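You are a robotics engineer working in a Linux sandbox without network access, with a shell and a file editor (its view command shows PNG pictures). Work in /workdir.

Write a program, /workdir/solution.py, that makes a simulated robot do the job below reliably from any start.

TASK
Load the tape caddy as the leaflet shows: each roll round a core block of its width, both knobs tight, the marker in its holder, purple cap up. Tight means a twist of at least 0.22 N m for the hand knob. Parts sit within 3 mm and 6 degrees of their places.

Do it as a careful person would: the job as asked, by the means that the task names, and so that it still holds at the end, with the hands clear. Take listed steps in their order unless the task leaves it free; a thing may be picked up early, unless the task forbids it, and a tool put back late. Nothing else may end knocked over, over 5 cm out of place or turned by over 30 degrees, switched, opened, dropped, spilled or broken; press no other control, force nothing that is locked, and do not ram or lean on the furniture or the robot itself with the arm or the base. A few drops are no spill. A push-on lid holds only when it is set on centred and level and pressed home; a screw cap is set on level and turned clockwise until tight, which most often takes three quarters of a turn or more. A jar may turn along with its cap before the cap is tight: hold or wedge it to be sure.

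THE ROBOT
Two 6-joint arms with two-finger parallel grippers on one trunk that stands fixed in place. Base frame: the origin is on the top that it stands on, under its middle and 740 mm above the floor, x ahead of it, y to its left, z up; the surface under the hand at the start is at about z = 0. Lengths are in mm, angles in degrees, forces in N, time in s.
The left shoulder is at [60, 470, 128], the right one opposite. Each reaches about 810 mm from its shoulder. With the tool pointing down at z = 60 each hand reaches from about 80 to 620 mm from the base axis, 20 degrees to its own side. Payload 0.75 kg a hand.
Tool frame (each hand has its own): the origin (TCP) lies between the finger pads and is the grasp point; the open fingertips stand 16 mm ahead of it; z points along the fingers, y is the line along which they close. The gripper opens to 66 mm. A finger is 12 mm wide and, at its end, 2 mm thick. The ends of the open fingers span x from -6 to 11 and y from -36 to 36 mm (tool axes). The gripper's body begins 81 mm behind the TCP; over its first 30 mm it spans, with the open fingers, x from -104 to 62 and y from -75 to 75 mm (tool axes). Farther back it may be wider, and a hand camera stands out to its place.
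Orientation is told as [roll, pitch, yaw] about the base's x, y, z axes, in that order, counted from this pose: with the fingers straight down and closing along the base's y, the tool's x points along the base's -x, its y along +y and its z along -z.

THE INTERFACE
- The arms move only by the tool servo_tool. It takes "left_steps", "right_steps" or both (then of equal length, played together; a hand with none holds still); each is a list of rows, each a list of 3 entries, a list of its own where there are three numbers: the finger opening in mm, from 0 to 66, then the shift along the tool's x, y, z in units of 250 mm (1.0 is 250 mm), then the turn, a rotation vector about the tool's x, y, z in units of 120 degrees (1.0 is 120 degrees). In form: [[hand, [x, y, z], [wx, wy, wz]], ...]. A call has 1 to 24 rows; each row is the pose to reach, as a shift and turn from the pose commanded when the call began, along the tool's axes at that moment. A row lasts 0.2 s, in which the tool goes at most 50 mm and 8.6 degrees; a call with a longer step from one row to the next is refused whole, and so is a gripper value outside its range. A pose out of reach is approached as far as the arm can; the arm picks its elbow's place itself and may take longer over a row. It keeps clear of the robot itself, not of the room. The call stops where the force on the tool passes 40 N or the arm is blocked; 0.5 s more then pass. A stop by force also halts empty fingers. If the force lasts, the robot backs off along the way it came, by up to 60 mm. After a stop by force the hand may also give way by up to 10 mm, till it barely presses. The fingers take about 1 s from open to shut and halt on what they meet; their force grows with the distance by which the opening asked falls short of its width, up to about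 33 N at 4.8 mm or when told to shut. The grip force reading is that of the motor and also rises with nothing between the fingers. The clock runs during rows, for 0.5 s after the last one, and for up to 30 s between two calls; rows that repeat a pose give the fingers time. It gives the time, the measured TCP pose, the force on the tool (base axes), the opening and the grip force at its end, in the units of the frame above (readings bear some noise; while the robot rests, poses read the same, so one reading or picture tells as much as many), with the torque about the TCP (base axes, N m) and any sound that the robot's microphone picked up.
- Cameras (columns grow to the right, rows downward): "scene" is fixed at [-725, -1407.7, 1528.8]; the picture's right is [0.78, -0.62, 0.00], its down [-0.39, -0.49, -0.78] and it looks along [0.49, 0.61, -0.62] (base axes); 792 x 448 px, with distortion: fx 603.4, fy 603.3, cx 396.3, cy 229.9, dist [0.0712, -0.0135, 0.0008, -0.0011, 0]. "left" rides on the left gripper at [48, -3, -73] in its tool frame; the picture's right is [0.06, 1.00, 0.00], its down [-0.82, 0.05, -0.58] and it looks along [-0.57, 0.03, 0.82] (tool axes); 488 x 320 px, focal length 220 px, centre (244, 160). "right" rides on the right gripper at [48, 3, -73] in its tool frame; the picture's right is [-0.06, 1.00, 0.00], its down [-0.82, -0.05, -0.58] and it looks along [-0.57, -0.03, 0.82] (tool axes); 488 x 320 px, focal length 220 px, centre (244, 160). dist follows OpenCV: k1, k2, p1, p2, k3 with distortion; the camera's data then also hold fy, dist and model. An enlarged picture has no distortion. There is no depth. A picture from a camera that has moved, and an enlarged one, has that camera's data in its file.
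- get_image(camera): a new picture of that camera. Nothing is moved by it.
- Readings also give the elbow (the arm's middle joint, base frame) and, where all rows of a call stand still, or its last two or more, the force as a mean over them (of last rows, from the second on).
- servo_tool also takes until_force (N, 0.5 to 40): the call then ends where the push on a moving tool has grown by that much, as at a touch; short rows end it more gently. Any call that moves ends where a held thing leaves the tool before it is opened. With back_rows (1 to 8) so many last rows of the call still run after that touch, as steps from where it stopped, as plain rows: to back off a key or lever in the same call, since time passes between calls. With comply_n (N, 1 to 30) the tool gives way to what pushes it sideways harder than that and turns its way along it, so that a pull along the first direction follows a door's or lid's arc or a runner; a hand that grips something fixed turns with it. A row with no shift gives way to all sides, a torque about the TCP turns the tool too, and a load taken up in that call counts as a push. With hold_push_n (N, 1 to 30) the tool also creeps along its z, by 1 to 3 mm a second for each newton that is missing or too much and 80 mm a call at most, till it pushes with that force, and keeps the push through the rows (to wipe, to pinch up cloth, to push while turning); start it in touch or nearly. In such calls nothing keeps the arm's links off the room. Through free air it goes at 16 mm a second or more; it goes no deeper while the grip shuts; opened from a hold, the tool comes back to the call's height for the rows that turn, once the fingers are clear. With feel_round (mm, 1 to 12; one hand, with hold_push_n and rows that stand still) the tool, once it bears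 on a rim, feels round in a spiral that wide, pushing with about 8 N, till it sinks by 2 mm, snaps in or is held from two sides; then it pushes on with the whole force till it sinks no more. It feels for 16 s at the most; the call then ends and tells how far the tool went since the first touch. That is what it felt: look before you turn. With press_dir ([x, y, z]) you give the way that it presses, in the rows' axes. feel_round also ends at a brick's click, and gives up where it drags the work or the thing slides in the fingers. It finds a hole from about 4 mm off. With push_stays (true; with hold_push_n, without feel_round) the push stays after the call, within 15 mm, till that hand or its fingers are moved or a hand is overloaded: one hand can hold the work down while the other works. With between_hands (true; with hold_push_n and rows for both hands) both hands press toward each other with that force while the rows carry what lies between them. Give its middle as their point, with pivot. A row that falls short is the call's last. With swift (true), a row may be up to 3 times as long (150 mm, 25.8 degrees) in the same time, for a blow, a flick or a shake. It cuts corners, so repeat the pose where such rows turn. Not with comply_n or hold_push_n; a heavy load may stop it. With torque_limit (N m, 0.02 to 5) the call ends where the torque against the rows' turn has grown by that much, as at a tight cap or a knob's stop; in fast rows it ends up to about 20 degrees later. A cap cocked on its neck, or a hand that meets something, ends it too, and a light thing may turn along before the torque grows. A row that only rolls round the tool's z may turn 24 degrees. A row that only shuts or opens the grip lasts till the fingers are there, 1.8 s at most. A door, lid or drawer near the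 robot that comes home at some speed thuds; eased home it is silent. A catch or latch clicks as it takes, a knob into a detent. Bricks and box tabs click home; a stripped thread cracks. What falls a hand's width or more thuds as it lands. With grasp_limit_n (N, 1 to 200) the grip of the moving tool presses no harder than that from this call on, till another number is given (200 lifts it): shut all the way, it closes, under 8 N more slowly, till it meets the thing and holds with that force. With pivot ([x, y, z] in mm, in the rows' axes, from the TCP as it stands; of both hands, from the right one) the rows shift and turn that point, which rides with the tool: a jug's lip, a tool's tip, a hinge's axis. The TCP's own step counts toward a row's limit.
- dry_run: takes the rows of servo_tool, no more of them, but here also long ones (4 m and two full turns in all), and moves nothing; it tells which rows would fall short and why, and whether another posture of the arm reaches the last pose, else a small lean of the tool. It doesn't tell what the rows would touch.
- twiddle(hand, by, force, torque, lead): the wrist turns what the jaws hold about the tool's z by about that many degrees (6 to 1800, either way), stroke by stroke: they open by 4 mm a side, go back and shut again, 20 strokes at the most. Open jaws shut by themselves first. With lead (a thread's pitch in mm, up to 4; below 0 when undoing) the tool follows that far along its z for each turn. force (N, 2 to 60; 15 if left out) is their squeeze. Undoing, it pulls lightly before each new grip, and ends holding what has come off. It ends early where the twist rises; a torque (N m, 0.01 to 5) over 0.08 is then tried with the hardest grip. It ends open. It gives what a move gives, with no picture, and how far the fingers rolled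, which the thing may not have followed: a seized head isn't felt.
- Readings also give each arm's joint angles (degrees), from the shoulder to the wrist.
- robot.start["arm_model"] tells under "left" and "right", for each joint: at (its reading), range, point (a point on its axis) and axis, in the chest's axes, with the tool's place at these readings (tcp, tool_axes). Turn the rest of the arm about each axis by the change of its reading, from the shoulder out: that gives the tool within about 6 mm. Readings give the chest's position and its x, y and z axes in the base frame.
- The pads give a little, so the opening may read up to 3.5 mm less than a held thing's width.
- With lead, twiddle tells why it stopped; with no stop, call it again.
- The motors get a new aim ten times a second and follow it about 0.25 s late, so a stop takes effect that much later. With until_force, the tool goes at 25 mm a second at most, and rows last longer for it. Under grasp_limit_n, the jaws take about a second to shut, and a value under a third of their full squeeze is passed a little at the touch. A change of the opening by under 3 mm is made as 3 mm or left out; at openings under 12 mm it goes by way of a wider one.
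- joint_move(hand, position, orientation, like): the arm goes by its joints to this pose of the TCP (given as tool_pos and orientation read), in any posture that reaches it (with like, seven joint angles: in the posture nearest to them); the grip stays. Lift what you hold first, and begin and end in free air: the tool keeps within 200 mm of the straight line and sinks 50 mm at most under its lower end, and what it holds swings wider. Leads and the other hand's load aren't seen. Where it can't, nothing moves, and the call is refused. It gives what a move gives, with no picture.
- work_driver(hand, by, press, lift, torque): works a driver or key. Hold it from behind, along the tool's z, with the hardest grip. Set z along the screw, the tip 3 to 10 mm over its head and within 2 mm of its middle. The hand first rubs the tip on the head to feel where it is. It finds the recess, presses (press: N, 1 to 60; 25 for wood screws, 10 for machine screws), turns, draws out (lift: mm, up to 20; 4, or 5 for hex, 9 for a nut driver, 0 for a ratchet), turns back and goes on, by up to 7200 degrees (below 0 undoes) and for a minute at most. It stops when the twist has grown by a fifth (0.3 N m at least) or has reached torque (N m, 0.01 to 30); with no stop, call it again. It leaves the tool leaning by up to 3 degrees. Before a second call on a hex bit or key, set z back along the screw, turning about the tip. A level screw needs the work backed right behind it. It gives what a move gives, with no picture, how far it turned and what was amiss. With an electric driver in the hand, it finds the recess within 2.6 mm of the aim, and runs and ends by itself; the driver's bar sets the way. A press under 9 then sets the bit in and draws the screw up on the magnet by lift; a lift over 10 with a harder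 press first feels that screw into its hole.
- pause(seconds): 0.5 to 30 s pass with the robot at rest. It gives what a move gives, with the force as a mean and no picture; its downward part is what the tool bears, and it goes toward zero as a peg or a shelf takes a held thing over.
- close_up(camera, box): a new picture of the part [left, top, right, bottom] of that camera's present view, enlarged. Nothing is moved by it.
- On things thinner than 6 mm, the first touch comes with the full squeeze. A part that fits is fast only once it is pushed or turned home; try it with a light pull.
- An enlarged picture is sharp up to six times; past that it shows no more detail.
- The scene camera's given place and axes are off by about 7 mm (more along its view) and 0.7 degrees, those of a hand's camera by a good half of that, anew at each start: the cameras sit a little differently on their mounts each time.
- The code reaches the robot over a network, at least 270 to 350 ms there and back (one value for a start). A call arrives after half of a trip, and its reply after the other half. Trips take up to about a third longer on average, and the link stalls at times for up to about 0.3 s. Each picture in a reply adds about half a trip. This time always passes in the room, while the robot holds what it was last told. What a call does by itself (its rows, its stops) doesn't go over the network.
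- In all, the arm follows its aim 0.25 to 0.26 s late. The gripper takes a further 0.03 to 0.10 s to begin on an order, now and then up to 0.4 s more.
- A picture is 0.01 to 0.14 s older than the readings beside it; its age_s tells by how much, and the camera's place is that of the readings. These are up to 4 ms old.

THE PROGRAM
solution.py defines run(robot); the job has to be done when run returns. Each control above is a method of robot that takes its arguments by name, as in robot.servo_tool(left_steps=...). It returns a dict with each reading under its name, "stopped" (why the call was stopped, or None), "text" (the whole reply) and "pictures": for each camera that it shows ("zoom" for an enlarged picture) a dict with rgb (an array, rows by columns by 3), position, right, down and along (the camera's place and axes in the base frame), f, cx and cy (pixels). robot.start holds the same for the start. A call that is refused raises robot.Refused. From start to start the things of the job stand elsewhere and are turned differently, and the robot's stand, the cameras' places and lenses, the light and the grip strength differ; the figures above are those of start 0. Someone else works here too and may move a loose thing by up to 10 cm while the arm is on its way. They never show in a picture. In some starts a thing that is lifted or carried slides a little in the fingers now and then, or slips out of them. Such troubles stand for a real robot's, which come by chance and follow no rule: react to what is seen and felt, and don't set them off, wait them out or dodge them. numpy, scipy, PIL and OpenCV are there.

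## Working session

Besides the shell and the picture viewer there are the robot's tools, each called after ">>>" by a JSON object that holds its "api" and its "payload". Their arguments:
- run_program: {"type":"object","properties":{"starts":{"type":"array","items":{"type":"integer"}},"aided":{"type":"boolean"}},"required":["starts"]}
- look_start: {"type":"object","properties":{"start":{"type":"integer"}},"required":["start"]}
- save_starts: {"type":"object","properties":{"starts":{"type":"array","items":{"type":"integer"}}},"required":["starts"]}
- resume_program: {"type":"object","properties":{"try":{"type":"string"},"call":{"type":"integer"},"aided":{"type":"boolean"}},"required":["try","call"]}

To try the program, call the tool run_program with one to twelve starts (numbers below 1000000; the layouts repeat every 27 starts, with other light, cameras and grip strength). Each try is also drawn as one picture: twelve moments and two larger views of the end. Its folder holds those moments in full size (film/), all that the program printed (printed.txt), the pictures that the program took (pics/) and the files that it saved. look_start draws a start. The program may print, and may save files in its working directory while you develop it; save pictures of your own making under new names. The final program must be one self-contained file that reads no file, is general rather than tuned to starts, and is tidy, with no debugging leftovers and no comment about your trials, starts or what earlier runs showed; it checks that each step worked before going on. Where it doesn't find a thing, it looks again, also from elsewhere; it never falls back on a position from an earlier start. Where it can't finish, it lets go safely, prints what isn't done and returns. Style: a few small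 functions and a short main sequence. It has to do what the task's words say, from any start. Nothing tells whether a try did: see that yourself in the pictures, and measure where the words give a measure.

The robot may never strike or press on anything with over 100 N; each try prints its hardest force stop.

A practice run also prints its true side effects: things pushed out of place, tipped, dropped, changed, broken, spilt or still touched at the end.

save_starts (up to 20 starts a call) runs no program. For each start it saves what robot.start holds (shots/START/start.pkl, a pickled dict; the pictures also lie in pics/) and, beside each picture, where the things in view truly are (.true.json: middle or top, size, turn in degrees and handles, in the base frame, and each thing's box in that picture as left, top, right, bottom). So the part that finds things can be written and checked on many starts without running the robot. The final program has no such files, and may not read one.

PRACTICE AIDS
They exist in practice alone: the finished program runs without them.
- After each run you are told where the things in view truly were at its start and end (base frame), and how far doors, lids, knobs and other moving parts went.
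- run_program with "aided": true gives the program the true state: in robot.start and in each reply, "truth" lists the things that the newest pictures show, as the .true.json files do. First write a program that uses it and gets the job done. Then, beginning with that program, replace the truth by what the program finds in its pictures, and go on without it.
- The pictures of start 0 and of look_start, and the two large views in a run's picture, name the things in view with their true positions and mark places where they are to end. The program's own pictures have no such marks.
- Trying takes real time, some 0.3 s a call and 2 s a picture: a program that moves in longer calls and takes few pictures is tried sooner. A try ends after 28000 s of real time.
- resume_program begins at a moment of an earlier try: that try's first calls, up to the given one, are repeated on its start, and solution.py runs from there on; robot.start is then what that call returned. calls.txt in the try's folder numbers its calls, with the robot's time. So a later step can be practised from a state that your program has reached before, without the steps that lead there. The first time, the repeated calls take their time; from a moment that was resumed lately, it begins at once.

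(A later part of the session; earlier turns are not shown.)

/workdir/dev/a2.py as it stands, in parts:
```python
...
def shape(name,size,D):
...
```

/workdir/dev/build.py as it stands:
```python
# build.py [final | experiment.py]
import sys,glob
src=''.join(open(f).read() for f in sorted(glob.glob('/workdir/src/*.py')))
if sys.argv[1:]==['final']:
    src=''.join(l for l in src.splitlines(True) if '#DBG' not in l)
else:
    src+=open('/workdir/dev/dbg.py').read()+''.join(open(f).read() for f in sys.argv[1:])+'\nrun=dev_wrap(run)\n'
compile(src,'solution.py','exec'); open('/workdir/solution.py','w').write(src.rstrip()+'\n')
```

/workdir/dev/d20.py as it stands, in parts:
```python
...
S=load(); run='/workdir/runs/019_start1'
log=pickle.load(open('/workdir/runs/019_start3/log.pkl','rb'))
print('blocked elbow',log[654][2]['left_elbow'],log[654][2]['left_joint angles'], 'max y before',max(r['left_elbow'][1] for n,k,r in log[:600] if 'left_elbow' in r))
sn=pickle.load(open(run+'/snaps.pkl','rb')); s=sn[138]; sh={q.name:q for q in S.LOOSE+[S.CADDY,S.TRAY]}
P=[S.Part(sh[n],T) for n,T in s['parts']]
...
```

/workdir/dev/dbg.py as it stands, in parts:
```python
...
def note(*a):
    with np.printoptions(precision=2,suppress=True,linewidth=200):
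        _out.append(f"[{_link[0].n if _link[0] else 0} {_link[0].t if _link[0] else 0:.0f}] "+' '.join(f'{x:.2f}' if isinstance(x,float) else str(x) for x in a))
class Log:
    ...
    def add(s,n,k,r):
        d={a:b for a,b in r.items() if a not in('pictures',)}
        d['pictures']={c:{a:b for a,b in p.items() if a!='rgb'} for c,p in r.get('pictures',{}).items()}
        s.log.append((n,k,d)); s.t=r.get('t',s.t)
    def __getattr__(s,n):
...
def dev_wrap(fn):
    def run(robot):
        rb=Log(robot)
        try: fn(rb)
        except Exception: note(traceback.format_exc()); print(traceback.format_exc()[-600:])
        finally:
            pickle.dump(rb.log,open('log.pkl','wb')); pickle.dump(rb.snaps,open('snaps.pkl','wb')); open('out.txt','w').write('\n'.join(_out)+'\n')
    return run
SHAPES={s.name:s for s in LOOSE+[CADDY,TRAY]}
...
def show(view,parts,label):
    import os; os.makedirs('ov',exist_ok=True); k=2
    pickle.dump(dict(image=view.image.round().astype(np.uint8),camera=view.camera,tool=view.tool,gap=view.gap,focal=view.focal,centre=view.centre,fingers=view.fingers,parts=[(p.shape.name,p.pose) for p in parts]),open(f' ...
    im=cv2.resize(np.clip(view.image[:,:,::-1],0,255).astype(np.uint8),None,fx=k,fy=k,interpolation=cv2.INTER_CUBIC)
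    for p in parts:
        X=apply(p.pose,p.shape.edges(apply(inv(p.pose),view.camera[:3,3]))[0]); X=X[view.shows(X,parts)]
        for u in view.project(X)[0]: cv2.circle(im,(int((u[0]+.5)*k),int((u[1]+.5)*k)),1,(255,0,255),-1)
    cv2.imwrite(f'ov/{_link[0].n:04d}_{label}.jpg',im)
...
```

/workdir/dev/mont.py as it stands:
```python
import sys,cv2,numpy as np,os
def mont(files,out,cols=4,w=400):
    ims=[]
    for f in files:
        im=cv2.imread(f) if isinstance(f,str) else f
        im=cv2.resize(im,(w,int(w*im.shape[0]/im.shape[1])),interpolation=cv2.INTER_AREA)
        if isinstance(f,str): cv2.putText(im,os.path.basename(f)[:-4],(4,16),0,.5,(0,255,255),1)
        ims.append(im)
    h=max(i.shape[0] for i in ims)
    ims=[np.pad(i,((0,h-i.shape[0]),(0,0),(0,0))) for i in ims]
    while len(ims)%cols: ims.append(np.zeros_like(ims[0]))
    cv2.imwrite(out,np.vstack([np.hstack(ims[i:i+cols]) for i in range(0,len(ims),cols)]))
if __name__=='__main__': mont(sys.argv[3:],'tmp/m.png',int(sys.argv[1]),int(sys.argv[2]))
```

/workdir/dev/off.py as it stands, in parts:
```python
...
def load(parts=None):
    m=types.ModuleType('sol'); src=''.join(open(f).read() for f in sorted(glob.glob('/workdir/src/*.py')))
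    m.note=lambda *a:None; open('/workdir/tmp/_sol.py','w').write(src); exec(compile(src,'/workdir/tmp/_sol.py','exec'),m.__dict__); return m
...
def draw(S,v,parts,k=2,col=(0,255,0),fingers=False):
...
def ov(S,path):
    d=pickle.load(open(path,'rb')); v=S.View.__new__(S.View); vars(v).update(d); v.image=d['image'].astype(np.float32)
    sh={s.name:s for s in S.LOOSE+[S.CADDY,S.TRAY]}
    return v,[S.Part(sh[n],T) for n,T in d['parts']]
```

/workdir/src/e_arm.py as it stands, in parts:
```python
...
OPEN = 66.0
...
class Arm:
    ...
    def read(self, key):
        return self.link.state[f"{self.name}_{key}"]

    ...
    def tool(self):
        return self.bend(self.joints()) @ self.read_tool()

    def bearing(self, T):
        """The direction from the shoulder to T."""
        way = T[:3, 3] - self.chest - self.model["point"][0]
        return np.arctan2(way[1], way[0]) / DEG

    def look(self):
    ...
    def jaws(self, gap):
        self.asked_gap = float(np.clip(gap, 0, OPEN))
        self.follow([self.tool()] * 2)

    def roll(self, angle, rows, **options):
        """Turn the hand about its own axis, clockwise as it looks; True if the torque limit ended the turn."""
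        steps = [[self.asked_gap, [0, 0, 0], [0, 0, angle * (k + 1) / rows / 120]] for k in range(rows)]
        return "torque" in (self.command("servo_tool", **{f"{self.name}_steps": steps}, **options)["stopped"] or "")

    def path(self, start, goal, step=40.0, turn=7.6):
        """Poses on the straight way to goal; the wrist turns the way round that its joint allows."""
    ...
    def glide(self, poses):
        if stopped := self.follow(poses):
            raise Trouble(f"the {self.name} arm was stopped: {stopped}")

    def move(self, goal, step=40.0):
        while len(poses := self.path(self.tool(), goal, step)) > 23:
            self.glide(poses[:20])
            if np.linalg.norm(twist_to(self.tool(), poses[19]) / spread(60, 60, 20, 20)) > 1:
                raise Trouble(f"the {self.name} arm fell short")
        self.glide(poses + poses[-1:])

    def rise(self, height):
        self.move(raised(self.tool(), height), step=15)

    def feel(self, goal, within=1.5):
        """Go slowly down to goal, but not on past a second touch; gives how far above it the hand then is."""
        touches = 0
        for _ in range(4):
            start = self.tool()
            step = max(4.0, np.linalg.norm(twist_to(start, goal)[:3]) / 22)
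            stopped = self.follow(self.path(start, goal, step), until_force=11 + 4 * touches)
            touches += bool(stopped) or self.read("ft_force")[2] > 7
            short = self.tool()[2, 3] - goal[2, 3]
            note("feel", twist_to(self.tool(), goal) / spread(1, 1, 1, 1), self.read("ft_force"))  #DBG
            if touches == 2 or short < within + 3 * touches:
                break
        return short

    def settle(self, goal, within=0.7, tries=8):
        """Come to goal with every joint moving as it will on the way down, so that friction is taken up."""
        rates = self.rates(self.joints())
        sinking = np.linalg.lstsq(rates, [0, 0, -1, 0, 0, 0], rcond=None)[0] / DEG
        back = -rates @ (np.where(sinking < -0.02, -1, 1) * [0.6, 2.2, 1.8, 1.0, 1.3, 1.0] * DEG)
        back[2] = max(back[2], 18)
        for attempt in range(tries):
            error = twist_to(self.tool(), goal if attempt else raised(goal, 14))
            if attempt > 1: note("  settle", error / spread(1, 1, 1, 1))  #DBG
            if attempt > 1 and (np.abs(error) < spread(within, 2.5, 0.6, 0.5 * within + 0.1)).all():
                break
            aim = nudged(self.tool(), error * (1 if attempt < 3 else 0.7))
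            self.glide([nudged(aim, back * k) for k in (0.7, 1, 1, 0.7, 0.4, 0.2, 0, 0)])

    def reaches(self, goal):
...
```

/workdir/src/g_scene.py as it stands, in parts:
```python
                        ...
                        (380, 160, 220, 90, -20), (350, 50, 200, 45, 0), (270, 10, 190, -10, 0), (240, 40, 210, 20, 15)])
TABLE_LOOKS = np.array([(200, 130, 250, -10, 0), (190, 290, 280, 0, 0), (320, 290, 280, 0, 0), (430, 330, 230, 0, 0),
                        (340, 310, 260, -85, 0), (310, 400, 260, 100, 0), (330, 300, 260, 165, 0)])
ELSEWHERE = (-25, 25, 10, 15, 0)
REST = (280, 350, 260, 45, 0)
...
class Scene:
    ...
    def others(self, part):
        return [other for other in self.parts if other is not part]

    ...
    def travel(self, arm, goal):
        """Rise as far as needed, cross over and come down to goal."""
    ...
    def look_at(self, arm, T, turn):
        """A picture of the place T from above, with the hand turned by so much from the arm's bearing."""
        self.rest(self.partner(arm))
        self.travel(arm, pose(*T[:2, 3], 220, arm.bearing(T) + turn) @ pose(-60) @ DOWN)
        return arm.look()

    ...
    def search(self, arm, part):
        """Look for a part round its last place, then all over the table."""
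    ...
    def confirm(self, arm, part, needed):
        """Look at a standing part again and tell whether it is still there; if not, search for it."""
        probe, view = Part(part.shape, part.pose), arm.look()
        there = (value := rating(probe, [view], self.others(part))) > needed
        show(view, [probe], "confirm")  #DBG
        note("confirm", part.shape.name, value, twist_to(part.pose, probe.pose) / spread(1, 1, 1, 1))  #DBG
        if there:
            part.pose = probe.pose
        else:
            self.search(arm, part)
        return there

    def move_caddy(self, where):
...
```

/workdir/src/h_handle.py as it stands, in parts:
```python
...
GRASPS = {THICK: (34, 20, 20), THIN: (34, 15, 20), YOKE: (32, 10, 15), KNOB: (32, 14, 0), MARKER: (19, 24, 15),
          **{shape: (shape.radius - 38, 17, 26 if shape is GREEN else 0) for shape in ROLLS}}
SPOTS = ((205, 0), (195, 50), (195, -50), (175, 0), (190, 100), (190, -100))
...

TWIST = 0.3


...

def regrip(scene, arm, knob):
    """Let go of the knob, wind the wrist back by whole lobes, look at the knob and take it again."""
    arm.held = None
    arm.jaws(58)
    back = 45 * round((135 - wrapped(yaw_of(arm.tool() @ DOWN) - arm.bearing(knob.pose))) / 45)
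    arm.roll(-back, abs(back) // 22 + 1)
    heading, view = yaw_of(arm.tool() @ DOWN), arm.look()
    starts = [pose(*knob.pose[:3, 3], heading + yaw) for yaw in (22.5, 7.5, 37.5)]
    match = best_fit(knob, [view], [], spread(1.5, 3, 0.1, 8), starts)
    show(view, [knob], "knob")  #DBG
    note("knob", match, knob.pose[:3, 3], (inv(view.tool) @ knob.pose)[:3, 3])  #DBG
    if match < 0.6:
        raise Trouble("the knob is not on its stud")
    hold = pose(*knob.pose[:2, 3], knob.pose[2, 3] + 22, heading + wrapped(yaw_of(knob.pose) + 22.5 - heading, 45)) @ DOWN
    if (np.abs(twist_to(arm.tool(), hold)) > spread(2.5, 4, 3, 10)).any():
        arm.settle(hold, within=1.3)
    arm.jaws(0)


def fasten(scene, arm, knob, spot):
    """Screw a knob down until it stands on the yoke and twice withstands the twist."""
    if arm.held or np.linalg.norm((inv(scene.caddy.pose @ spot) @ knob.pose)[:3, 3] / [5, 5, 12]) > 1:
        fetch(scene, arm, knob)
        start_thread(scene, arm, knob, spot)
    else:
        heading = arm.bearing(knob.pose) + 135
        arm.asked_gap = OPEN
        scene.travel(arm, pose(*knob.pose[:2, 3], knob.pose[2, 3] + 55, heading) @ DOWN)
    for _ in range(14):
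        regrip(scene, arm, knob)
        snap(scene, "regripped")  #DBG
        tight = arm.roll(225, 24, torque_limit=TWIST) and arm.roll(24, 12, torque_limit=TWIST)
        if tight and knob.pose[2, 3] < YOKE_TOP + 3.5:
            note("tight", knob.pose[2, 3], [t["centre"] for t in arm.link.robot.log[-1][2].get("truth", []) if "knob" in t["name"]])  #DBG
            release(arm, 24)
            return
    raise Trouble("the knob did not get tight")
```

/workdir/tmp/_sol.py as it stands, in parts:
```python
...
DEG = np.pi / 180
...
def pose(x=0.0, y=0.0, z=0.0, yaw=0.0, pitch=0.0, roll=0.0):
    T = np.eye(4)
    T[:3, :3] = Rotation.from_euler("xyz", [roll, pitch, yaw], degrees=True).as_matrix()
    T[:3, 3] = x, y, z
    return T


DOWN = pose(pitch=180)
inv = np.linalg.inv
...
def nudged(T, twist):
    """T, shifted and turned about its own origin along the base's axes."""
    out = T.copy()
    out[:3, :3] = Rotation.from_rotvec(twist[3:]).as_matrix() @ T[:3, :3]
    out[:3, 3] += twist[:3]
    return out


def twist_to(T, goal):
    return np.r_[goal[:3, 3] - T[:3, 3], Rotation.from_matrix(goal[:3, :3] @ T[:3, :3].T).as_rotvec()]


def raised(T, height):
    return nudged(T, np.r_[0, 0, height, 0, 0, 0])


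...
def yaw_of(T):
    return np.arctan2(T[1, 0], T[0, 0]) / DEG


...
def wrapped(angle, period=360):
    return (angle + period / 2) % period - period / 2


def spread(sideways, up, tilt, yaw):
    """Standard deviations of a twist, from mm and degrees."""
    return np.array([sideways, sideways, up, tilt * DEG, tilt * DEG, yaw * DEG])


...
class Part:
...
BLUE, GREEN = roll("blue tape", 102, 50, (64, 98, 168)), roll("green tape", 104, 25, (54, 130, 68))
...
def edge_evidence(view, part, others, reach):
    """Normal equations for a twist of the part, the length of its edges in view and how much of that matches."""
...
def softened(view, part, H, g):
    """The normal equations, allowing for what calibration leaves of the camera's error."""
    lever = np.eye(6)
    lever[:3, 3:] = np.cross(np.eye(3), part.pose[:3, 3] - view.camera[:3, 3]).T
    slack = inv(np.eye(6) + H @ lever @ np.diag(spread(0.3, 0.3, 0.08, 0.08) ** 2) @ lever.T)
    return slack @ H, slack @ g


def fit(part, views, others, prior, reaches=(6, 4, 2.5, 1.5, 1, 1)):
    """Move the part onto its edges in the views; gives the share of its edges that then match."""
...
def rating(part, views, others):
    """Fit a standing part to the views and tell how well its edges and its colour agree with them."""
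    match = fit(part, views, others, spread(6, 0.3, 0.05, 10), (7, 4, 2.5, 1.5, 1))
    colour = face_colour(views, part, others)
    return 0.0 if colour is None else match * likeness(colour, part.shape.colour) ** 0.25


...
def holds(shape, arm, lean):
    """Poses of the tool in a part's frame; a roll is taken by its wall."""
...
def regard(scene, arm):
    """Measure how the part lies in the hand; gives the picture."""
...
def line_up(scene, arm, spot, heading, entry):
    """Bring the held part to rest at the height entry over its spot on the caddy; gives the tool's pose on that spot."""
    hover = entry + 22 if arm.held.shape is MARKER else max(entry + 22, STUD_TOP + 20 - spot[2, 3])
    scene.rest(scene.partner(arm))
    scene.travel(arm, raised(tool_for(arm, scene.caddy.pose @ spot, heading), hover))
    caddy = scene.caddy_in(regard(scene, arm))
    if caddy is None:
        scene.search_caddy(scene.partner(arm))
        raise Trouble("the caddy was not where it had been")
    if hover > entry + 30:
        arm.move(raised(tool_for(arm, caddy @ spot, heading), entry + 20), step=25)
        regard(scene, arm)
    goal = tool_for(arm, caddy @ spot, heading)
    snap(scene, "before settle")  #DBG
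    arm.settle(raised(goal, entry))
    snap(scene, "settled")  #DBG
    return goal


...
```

View /workdir/tmp/m.png

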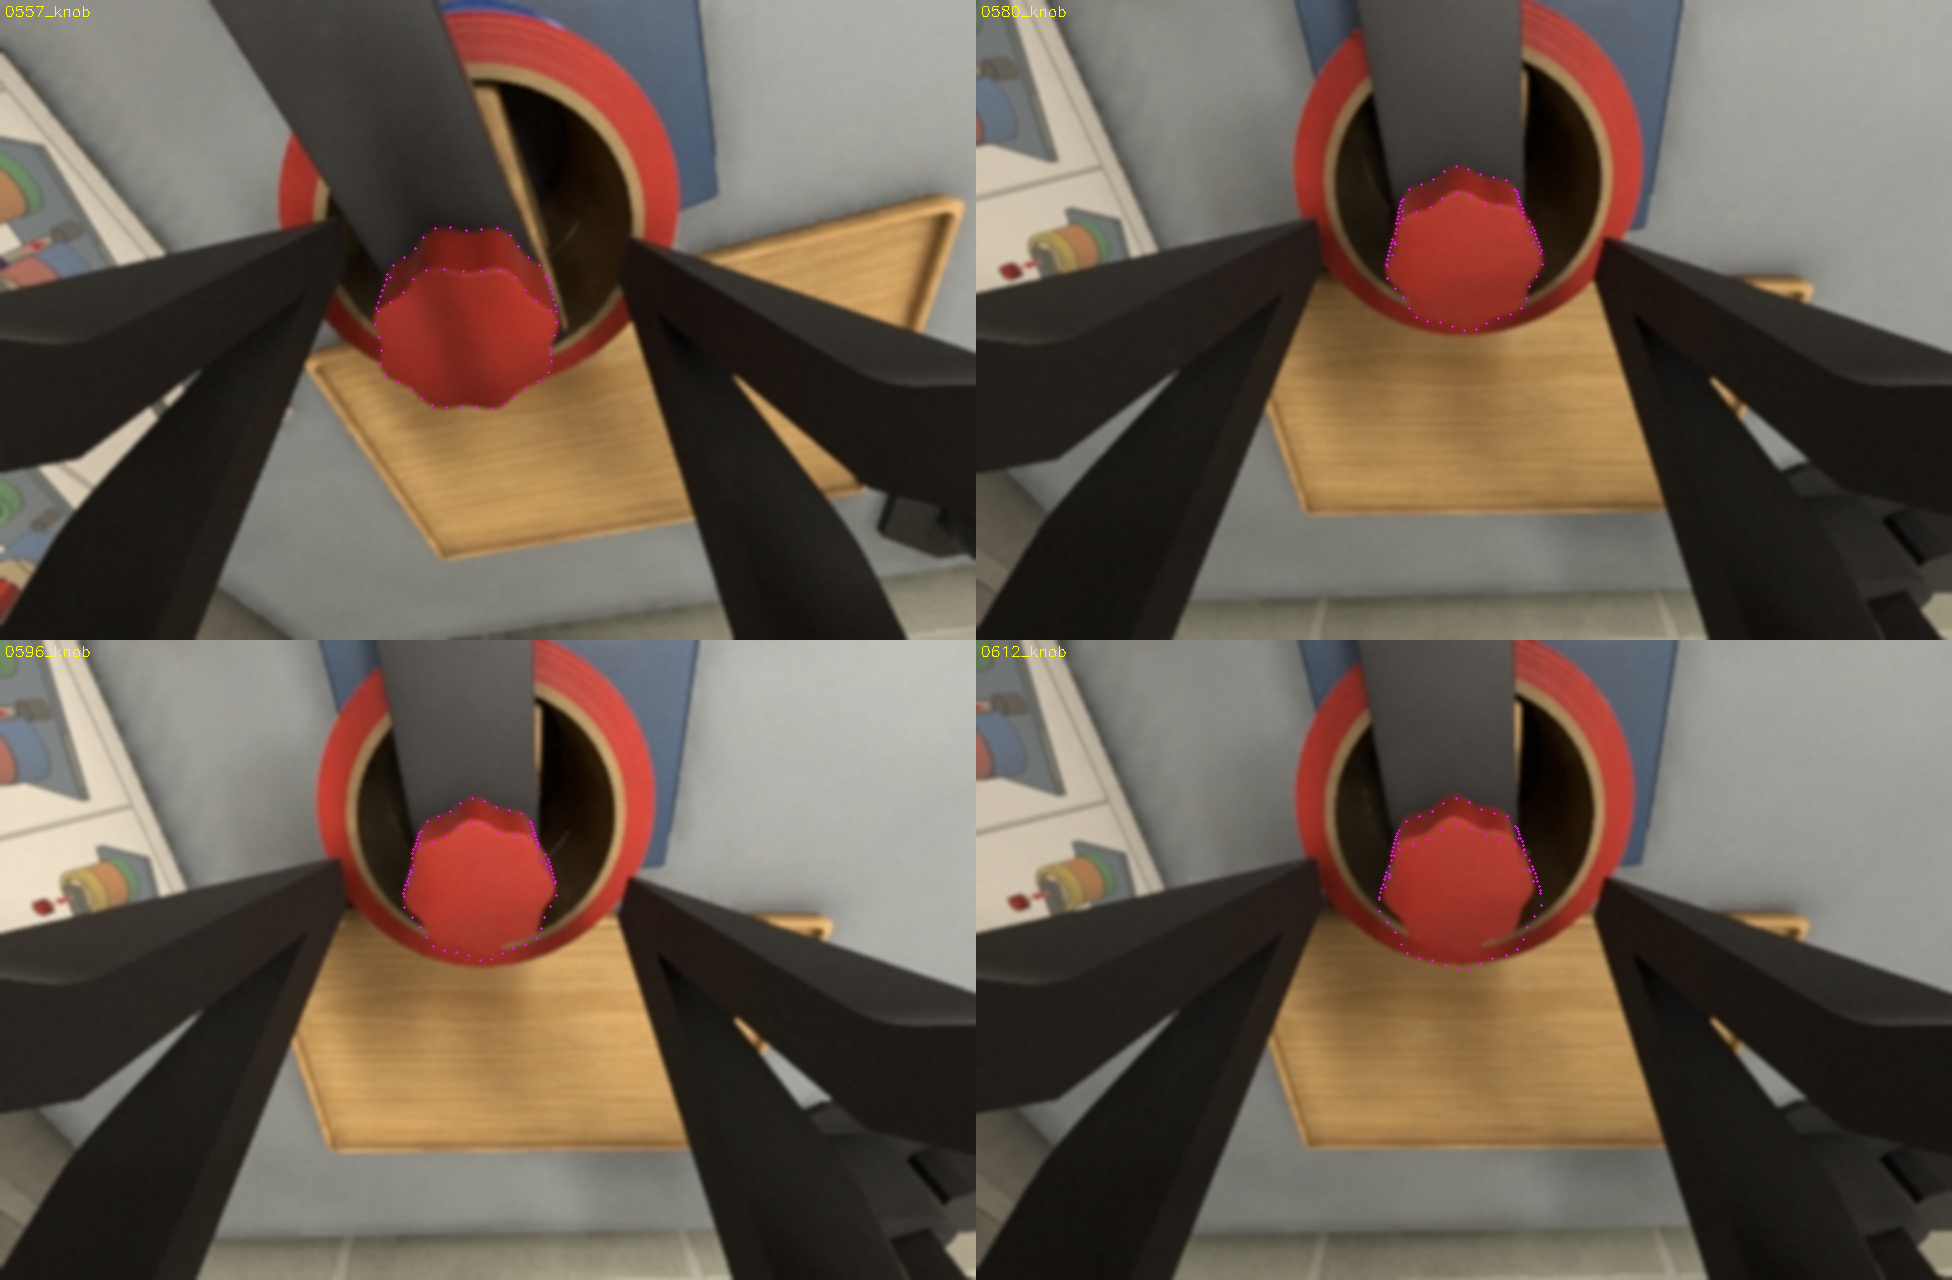

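```bash
cd /workdir/dev && cat > d21.py <<'E'
from off import *
S=load(); run='/workdir/runs/019_start3'
sn=pickle.load(open(run+'/snaps.pkl','rb')); sh={q.name:q for q in S.LOOSE+[S.CADDY,S.TRAY]}
S.nearest_edges=lambda v,p,n,r:(np.zeros(len(p)),np.ones(len(p)))
mount={}
for h,f in (('left','0154'),('right',None)):
    pass
import re
regs=sorted(glob.glob(run+'/ov/*regard.pkl'))
for n,s in sn.items():
    if s['label']!='before settle': continue
    P=[S.Part(sh[k],T.copy()) for k,T in s['parts']]
    ai=0 if s['arms'][0]['held'] is not None else 1; side=1-2*ai; part=P[s['arms'][ai]['held']]
    f=[r for r in regs if int(os.path.basename(r)[:4])<=n][-1]; v,_=ov(S,f)
    mnt=S.inv(v.tool)@v.camera; grip=s['arms'][ai]['grip']; t0=v.tool.copy(); gap=v.gap
    base=part.pose.copy(); base[2,3]=max(base[2,3],163)
    res=[]
    variants=[(0,0,0,0),(0,30,0,0),(0,60,0,0),(0,100,0,0),(0,-30,0,0),(-30,0,0,0),(-30,45,0,0),(0,0,40,0),(0,45,40,0)]
    for lean in ([None] if part.shape not in S.ROLLS else [0,20]):
      g=grip if lean is None else None
      if g is None:
        class A: pass
        A.side=side; hs=S.holds(part.shape,A,lean); g=S.inv(hs[0]); base=S.pose(*base[:3,3],-90*side+S.yaw_of(P[0].pose))
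      res=[]
      for dx,dy,dz,_ in variants:
        part.pose=S.nudged(base,np.r_[dx,dy*side,dz,0,0,0]); v.tool=part.pose@S.inv(g); v.camera=v.tool@mnt
        H,gg,L,_=S.edge_evidence(v,P[0],P[1:],1); H,_=S.softened(v,P[0],H,gg)
        C=np.linalg.inv(H+np.diag(S.spread(10,.1,.02,5)**-2)); J=np.zeros((2,6)); J[0,0]=J[1,1]=1; d=base[:2,3]-P[0].pose[:2,3]; J[0,5]=-d[1]; J[1,5]=d[0]
        res.append('%.2f/%.2f'%tuple(np.sqrt(np.diag(J@C@J.T))))
      print(f'{part.shape.name[:10]:10}',side,lean,*res)
print(variants)
E
python3 d21.py
```

```text
thick core 1 None 0.56/0.69 0.54/0.79 0.54/0.91 0.55/0.51 0.55/0.60 0.56/0.63 1.01/9.96 0.64/0.70 0.64/0.90
thin core  -1 None 0.41/0.45 0.49/0.65 0.50/0.77 0.52/0.43 0.44/0.41 0.38/0.39 0.48/0.93 0.40/0.46 0.55/0.85
blue tape  1 0 0.51/1.25 0.51/0.48 0.54/0.58 0.57/0.57 0.53/0.61 0.51/1.33 0.53/0.65 0.55/0.74 0.57/0.56
blue tape  1 20 0.55/0.67 0.53/0.74 0.52/0.86 0.54/0.58 0.54/0.60 0.56/1.00 0.52/1.18 0.60/0.68 0.59/0.79
green tape -1 0 0.52/1.71 0.51/0.47 0.56/0.58 0.55/0.57 0.50/0.64 0.49/1.09 0.53/0.58 0.54/0.87 0.56/0.54
green tape -1 20 0.49/0.66 0.51/0.78 0.68/5.07 0.54/0.53 0.46/0.62 0.51/0.75 0.73/6.17 0.50/0.69 0.56/0.81
thick core 1 None 0.56/0.68 0.54/0.81 0.53/0.99 0.55/0.51 0.55/0.59 0.45/0.46 1.01/9.96 0.73/0.81 0.64/1.14
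thick core -1 None 0.55/0.71 0.55/0.79 0.56/1.02 0.54/0.49 0.55/0.63 0.41/0.42 1.02/9.96 0.61/0.73 0.61/0.92
red tape   1 0 0.51/1.24 0.52/0.49 0.54/0.58 0.65/0.82 0.54/0.62 0.50/1.26 0.53/0.64 0.56/0.75 0.57/0.56
red tape   1 20 0.56/0.68 0.54/0.75 0.52/0.88 0.54/0.57 0.54/0.61 0.56/0.77 0.51/0.97 0.60/0.69 0.59/0.80
orange tap -1 0 0.58/2.81 0.53/0.51 0.58/0.62 0.95/1.14 0.53/0.64 0.52/1.22 0.56/0.62 0.57/0.77 0.59/0.58
orange tap -1 20 0.55/0.70 0.54/0.76 0.54/0.88 0.56/0.60 0.53/0.63 0.56/0.77 0.54/1.53 0.59/0.72 0.59/0.82
thin core  -1 None 0.48/0.67 0.51/0.65 0.50/1.05 0.52/0.43 0.39/0.41 0.38/0.39 0.51/1.32 0.40/0.44 0.57/0.86
yellow tap -1 0 0.52/1.72 0.51/0.48 0.56/0.59 0.55/0.58 0.50/0.64 0.49/1.10 0.52/0.58 0.56/1.63 0.56/0.55
yellow tap -1 20 0.53/0.70 0.51/0.78 1.00/9.96 0.54/0.54 0.53/0.64 0.52/0.79 0.99/9.96 0.57/0.71 0.55/0.81
yoke       -1 None 0.53/0.64 0.56/0.70 0.62/0.85 0.71/0.59 0.51/0.57 0.50/0.54 0.48/0.57 0.56/0.66 0.59/0.75
hand knob  1 None 0.47/0.49 0.38/0.38 0.52/0.49 0.53/0.46 0.53/0.50 0.40/0.42 0.39/0.39 0.44/0.47 0.42/0.42
[(0, 0, 0, 0), (0, 30, 0, 0), (0, 60, 0, 0), (0, 100, 0, 0), (0, -30, 0, 0), (-30, 0, 0, 0), (-30, 45, 0, 0), (0, 0, 40, 0), (0, 45, 40, 0)]
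```

```bash
cd /workdir/dev && cat > d22.py <<'E'
from off import *
S=load(); sh={q.name:q for q in S.LOOSE+[S.CADDY,S.TRAY]}; ims=[]
for run,n in (('019_start1',255),('019_start3',None)):
    run='/workdir/runs/'+run
    if n is None: n=[int(l[1:].split()[0]) for l in open(run+'/out.txt') if 'regard green' in l][-2]
    sn=pickle.load(open(run+'/snaps.pkl','rb')); s=sn[min(k for k in sn if k>=n)]
    P=[S.Part(sh[k],T) for k,T in s['parts']]
    v,(roll,)=ov(S,run+'/ov/%04d_regard.pkl'%n)
    P=[p for p in P if p.shape is not roll.shape]+[roll]
    for d in [(0,0),(0,2),(0,4),(0,-2),(0,-4)]:
        c=S.Part(S.CADDY,S.nudged(P[0].pose,np.r_[d,0,0,0,0])); m=S.fit(c,[v],P[1:],S.spread(2,.1,.02,1)); print(d,m,S.twist_to(P[0].pose,c.pose)/S.spread(1,1,1,1))
        if d==(0,0): ims.append(draw(S,v,[c,roll],col=(255,0,255)))
cv2.imwrite('/workdir/tmp/m.png',np.hstack(ims))
E
python3 d22.py
```

```text
(0, 0) 0.8837937548691612 [-0.13  0.32 -0.    0.   -0.    0.06]
(0, 2) 0.8837083218156071 [-0.15  0.56 -0.01  0.   -0.    0.09]
(0, 4) 0.6480966670239983 [-0.07  3.53  0.   -0.    0.    0.14]
(0, -2) 0.8850463766440538 [-0.11  0.07 -0.   -0.   -0.    0.04]
(0, -4) 0.892430110397986 [-0.11 -0.16  0.   -0.   -0.   -0.  ]
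(0, 0) 0.858147015185707 [ 0.22  0.66 -0.01  0.   -0.    0.26]
(0, 2) 0.8420006782929249 [ 0.19  0.91 -0.01  0.   -0.    0.29]
(0, 4) 0.7047921686604158 [ 0.11  3.57  0.   -0.    0.    0.39]
(0, -2) 0.8522798570889532 [ 0.24  0.4  -0.01  0.   -0.    0.23]
(0, -4) 0.8480071387404852 [ 0.21  0.16 -0.   -0.   -0.    0.19]
```

View /workdir/tmp/m.png

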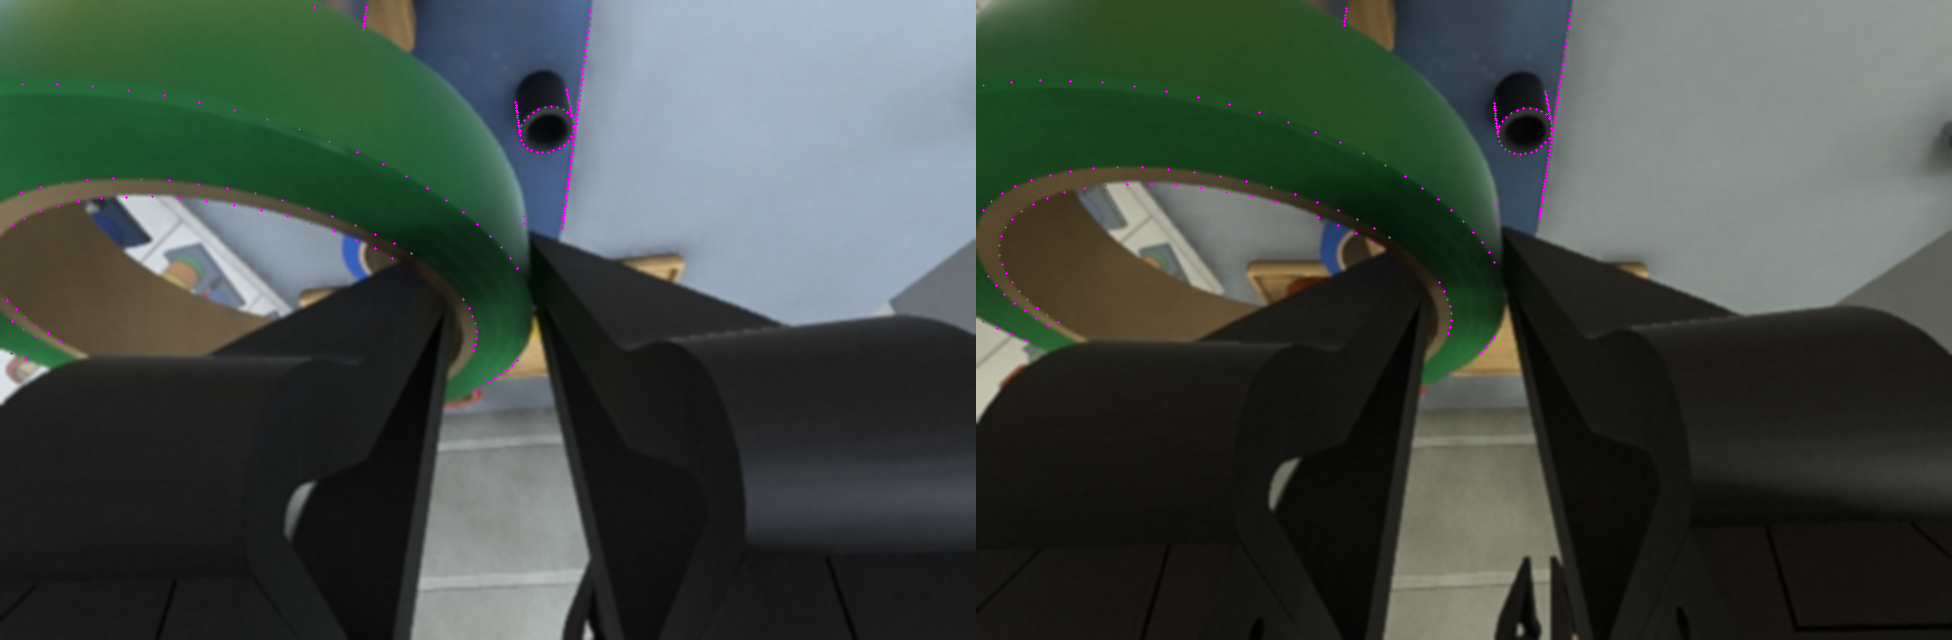

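```bash
cd /workdir && python3 - <<'E'
def sub(f,a,b):
    s=open(f).read(); assert a in s,(f,a); open(f,'w').write(s.replace(a,b))
sub('src/h_handle.py','26 if shape is GREEN else 0)','26 if shape is GREEN else 20)')
sub('src/e_arm.py','''            self.glide([nudged(aim, back * k) for k in (0.7, 1, 1, 0.7, 0.4, 0.2, 0, 0)])
''','''            way = self.path(self.tool(), nudged(aim, back * 0.7))
            self.glide(way + [nudged(aim, back * k) for k in (1, 1, 0.7, 0.4, 0.2, 0, 0)])
''')
sub('src/e_arm.py','''    def bearing(self, T):
        """The direction from the shoulder to T."""
        way = T[:3, 3] - self.chest - self.model["point"][0]
        return np.arctan2(way[1], way[0]) / DEG
''','''    def from_shoulder(self, T):
        return (T[:3, 3] - self.chest - self.model["point"][0])[:2]

    def bearing(self, T):
        return np.arctan2(*self.from_shoulder(T)[::-1]) / DEG
''')
sub('src/g_scene.py','(190, 290, 280, 0, 0)','(215, 275, 260, 0, 12)')
sub('src/g_scene.py','ELSEWHERE = (-25, 25, 10, 15, 0)','ELSEWHERE = (15, 10, 12, 20, 0)')
sub('src/g_scene.py','''        self.travel(arm, pose(*T[:2, 3], 220, arm.bearing(T) + turn) @ pose(-60) @ DOWN)
''','''        lean = np.clip((340 - np.linalg.norm(arm.from_shoulder(T))) / 4, 0, 35)  # keeps the elbow off the wall
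        self.travel(arm, pose(*T[:2, 3], 0, arm.bearing(T), lean) @ pose(yaw=turn) @ pose(-60, 0, 220) @ DOWN)
''')
sub('src/h_handle.py','''def regrip(scene, arm, knob):
    """Let go of the knob, wind the wrist back by whole lobes, look at the knob and take it again."""
    arm.held = None
    arm.jaws(58)
    back = 45 * round((135 - wrapped(yaw_of(arm.tool() @ DOWN) - arm.bearing(knob.pose))) / 45)
    arm.roll(-back, abs(back) // 22 + 1)
''','''def regrip(arm, knob):
    """Let go of the knob, wind the wrist back by whole lobes, look at the knob and take it again."""
    arm.held = None
    arm.jaws(58)
    back = 45 * round((135 - wrapped(yaw_of(arm.tool() @ DOWN) - arm.bearing(knob.pose))) / 45)
    arm.rise(20)
    arm.roll(-back, abs(back) // 22 + 1)
    arm.move(raised(arm.tool(), -20), step=5)
''')
sub('src/h_handle.py','knob.pose[2, 3] + 22, heading','knob.pose[2, 3] + KNOB_HOLD, heading')
sub('src/h_handle.py','TWIST = 0.3\n','TWIST = 0.3       # N m\nKNOB_HOLD = 24.5  # height of the hand over the knob\'s foot\n')
sub('src/h_handle.py','spread(2.5, 4, 3, 10)','spread(2.5, 3.5, 3, 10)')
sub('src/h_handle.py','regrip(scene, arm, knob)','regrip(arm, knob)')
sub('src/h_handle.py','''        heading = arm.bearing(knob.pose) + 135
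        arm.asked_gap = OPEN
        scene.travel(arm, pose(*knob.pose[:2, 3], knob.pose[2, 3] + 55, heading) @ DOWN)
''','''        over = pose(*knob.pose[:3, 3], arm.bearing(knob.pose) + 135) @ DOWN
        arm.asked_gap = OPEN
        scene.travel(arm, raised(over, 60))
        arm.settle(raised(over, KNOB_HOLD), within=2)
''')
sub('src/g_scene.py','''        there = (value := rating(probe, [view], self.others(part))) > needed
        show(view, [probe], "confirm")  #DBG
        note("confirm", part.shape.name, value, twist_to(part.pose, probe.pose) / spread(1, 1, 1, 1))  #DBG
        if there:
            part.pose = probe.pose
        else:
            self.search(arm, part)
        return there
''','''        match = rating(probe, [view], self.others(part))
        show(view, [probe], "confirm")  #DBG
        note("confirm", part.shape.name, match, twist_to(part.pose, probe.pose) / spread(1, 1, 1, 1))  #DBG
        if match > needed:
            part.pose = probe.pose
        else:
            self.search(arm, part)
        return match > needed
''')
sub('dev/dbg.py',"s.log.append((n,k,d));","s.log.append((n,k,d)); s.elbow=max(getattr(s,'elbow',0),r.get('left_elbow',[0,0,0])[1]);")
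sub('dev/dbg.py',"        finally:\n","        finally:\n            note('max elbow y',rb.elbow)\n")
E
grep -E "confirm" runs/019_start*/out.txt | awk '{ if ($(NF-6)+0<0.7 || $(NF-7)+0<0.7 && $(NF-7)+0>0) print }' | grep -v -E " 0\.[789][0-9] \[" | cut -c1-140; python3 dev/mont.py 2 976 runs/019_start1/ov/0528_confirm.jpg runs/019_start1/ov/0274_confirm.jpg; python3 dev/build.py
```

```text
runs/019_start1/out.txt:[274 478] confirm thick core block 0.17 [ 0.23 -1.25 -0.03 -0.    0.    0.61]
runs/019_start1/out.txt:[528 898] confirm hand knob 0.46 [ 0.5   4.56  0.07  0.   -0.    2.95]
runs/019_start1/out.txt:[726 1331] confirm marker 0.67 [ 0.28  0.22  0.01 -0.01 -0.01  0.  ]
```

View /workdir/tmp/m.png

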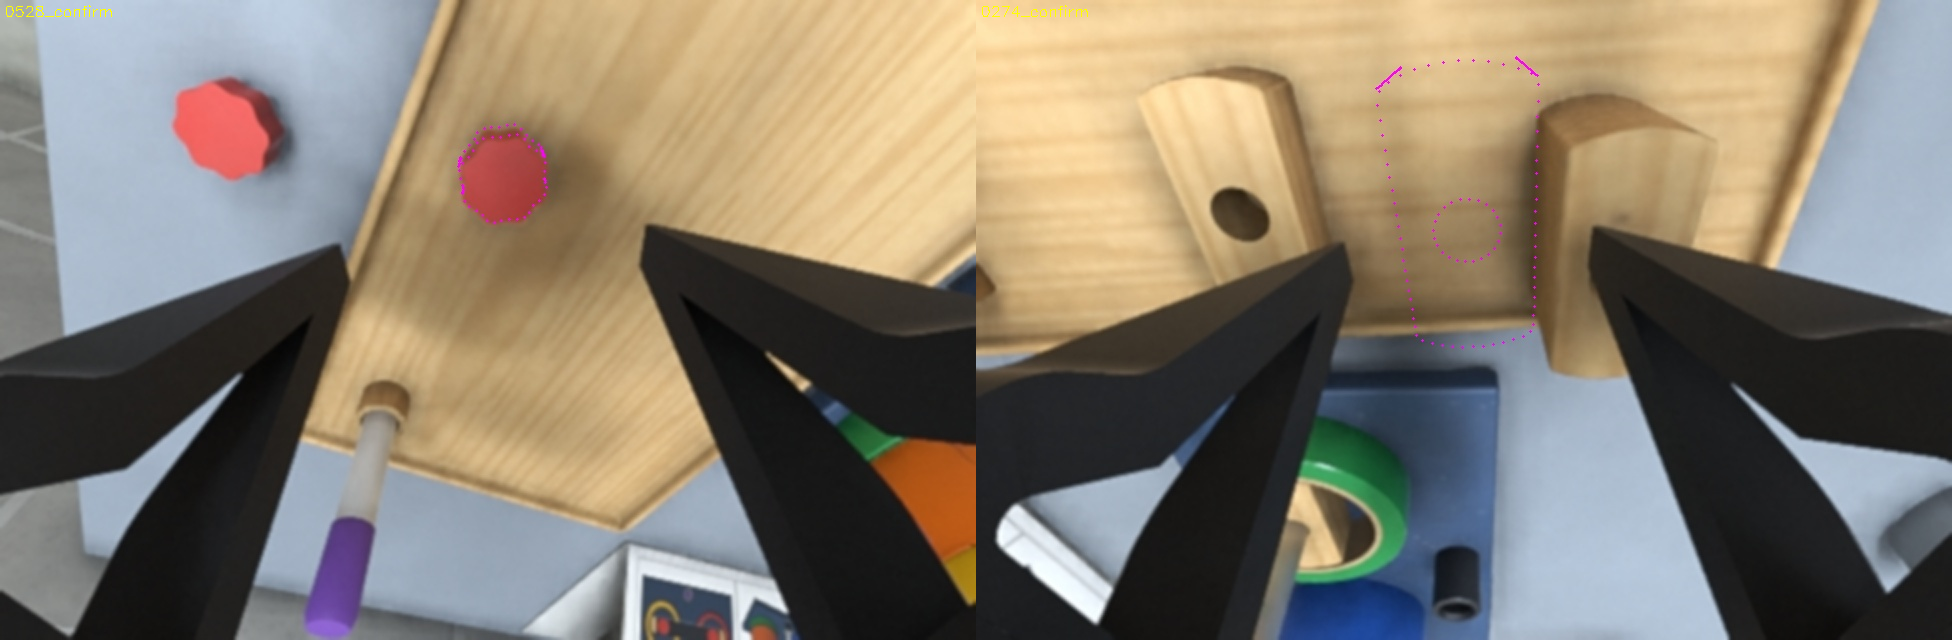

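```bash
cd /workdir && python3 - <<'E'
def sub(f,a,b):
    s=open(f).read(); assert a in s,(f,a); open(f,'w').write(s.replace(a,b))
sub('src/e_arm.py','''            if touches == 2 or short < within + 3 * touches:
                break
        return short
''','''            if touches == 2 or short < within + 3 * touches:
                break
        if self.read("ft_force")[2] > 7:
            self.rise(5)
        return short
''')
E
python3 dev/build.py
```

```text
(no output)
```

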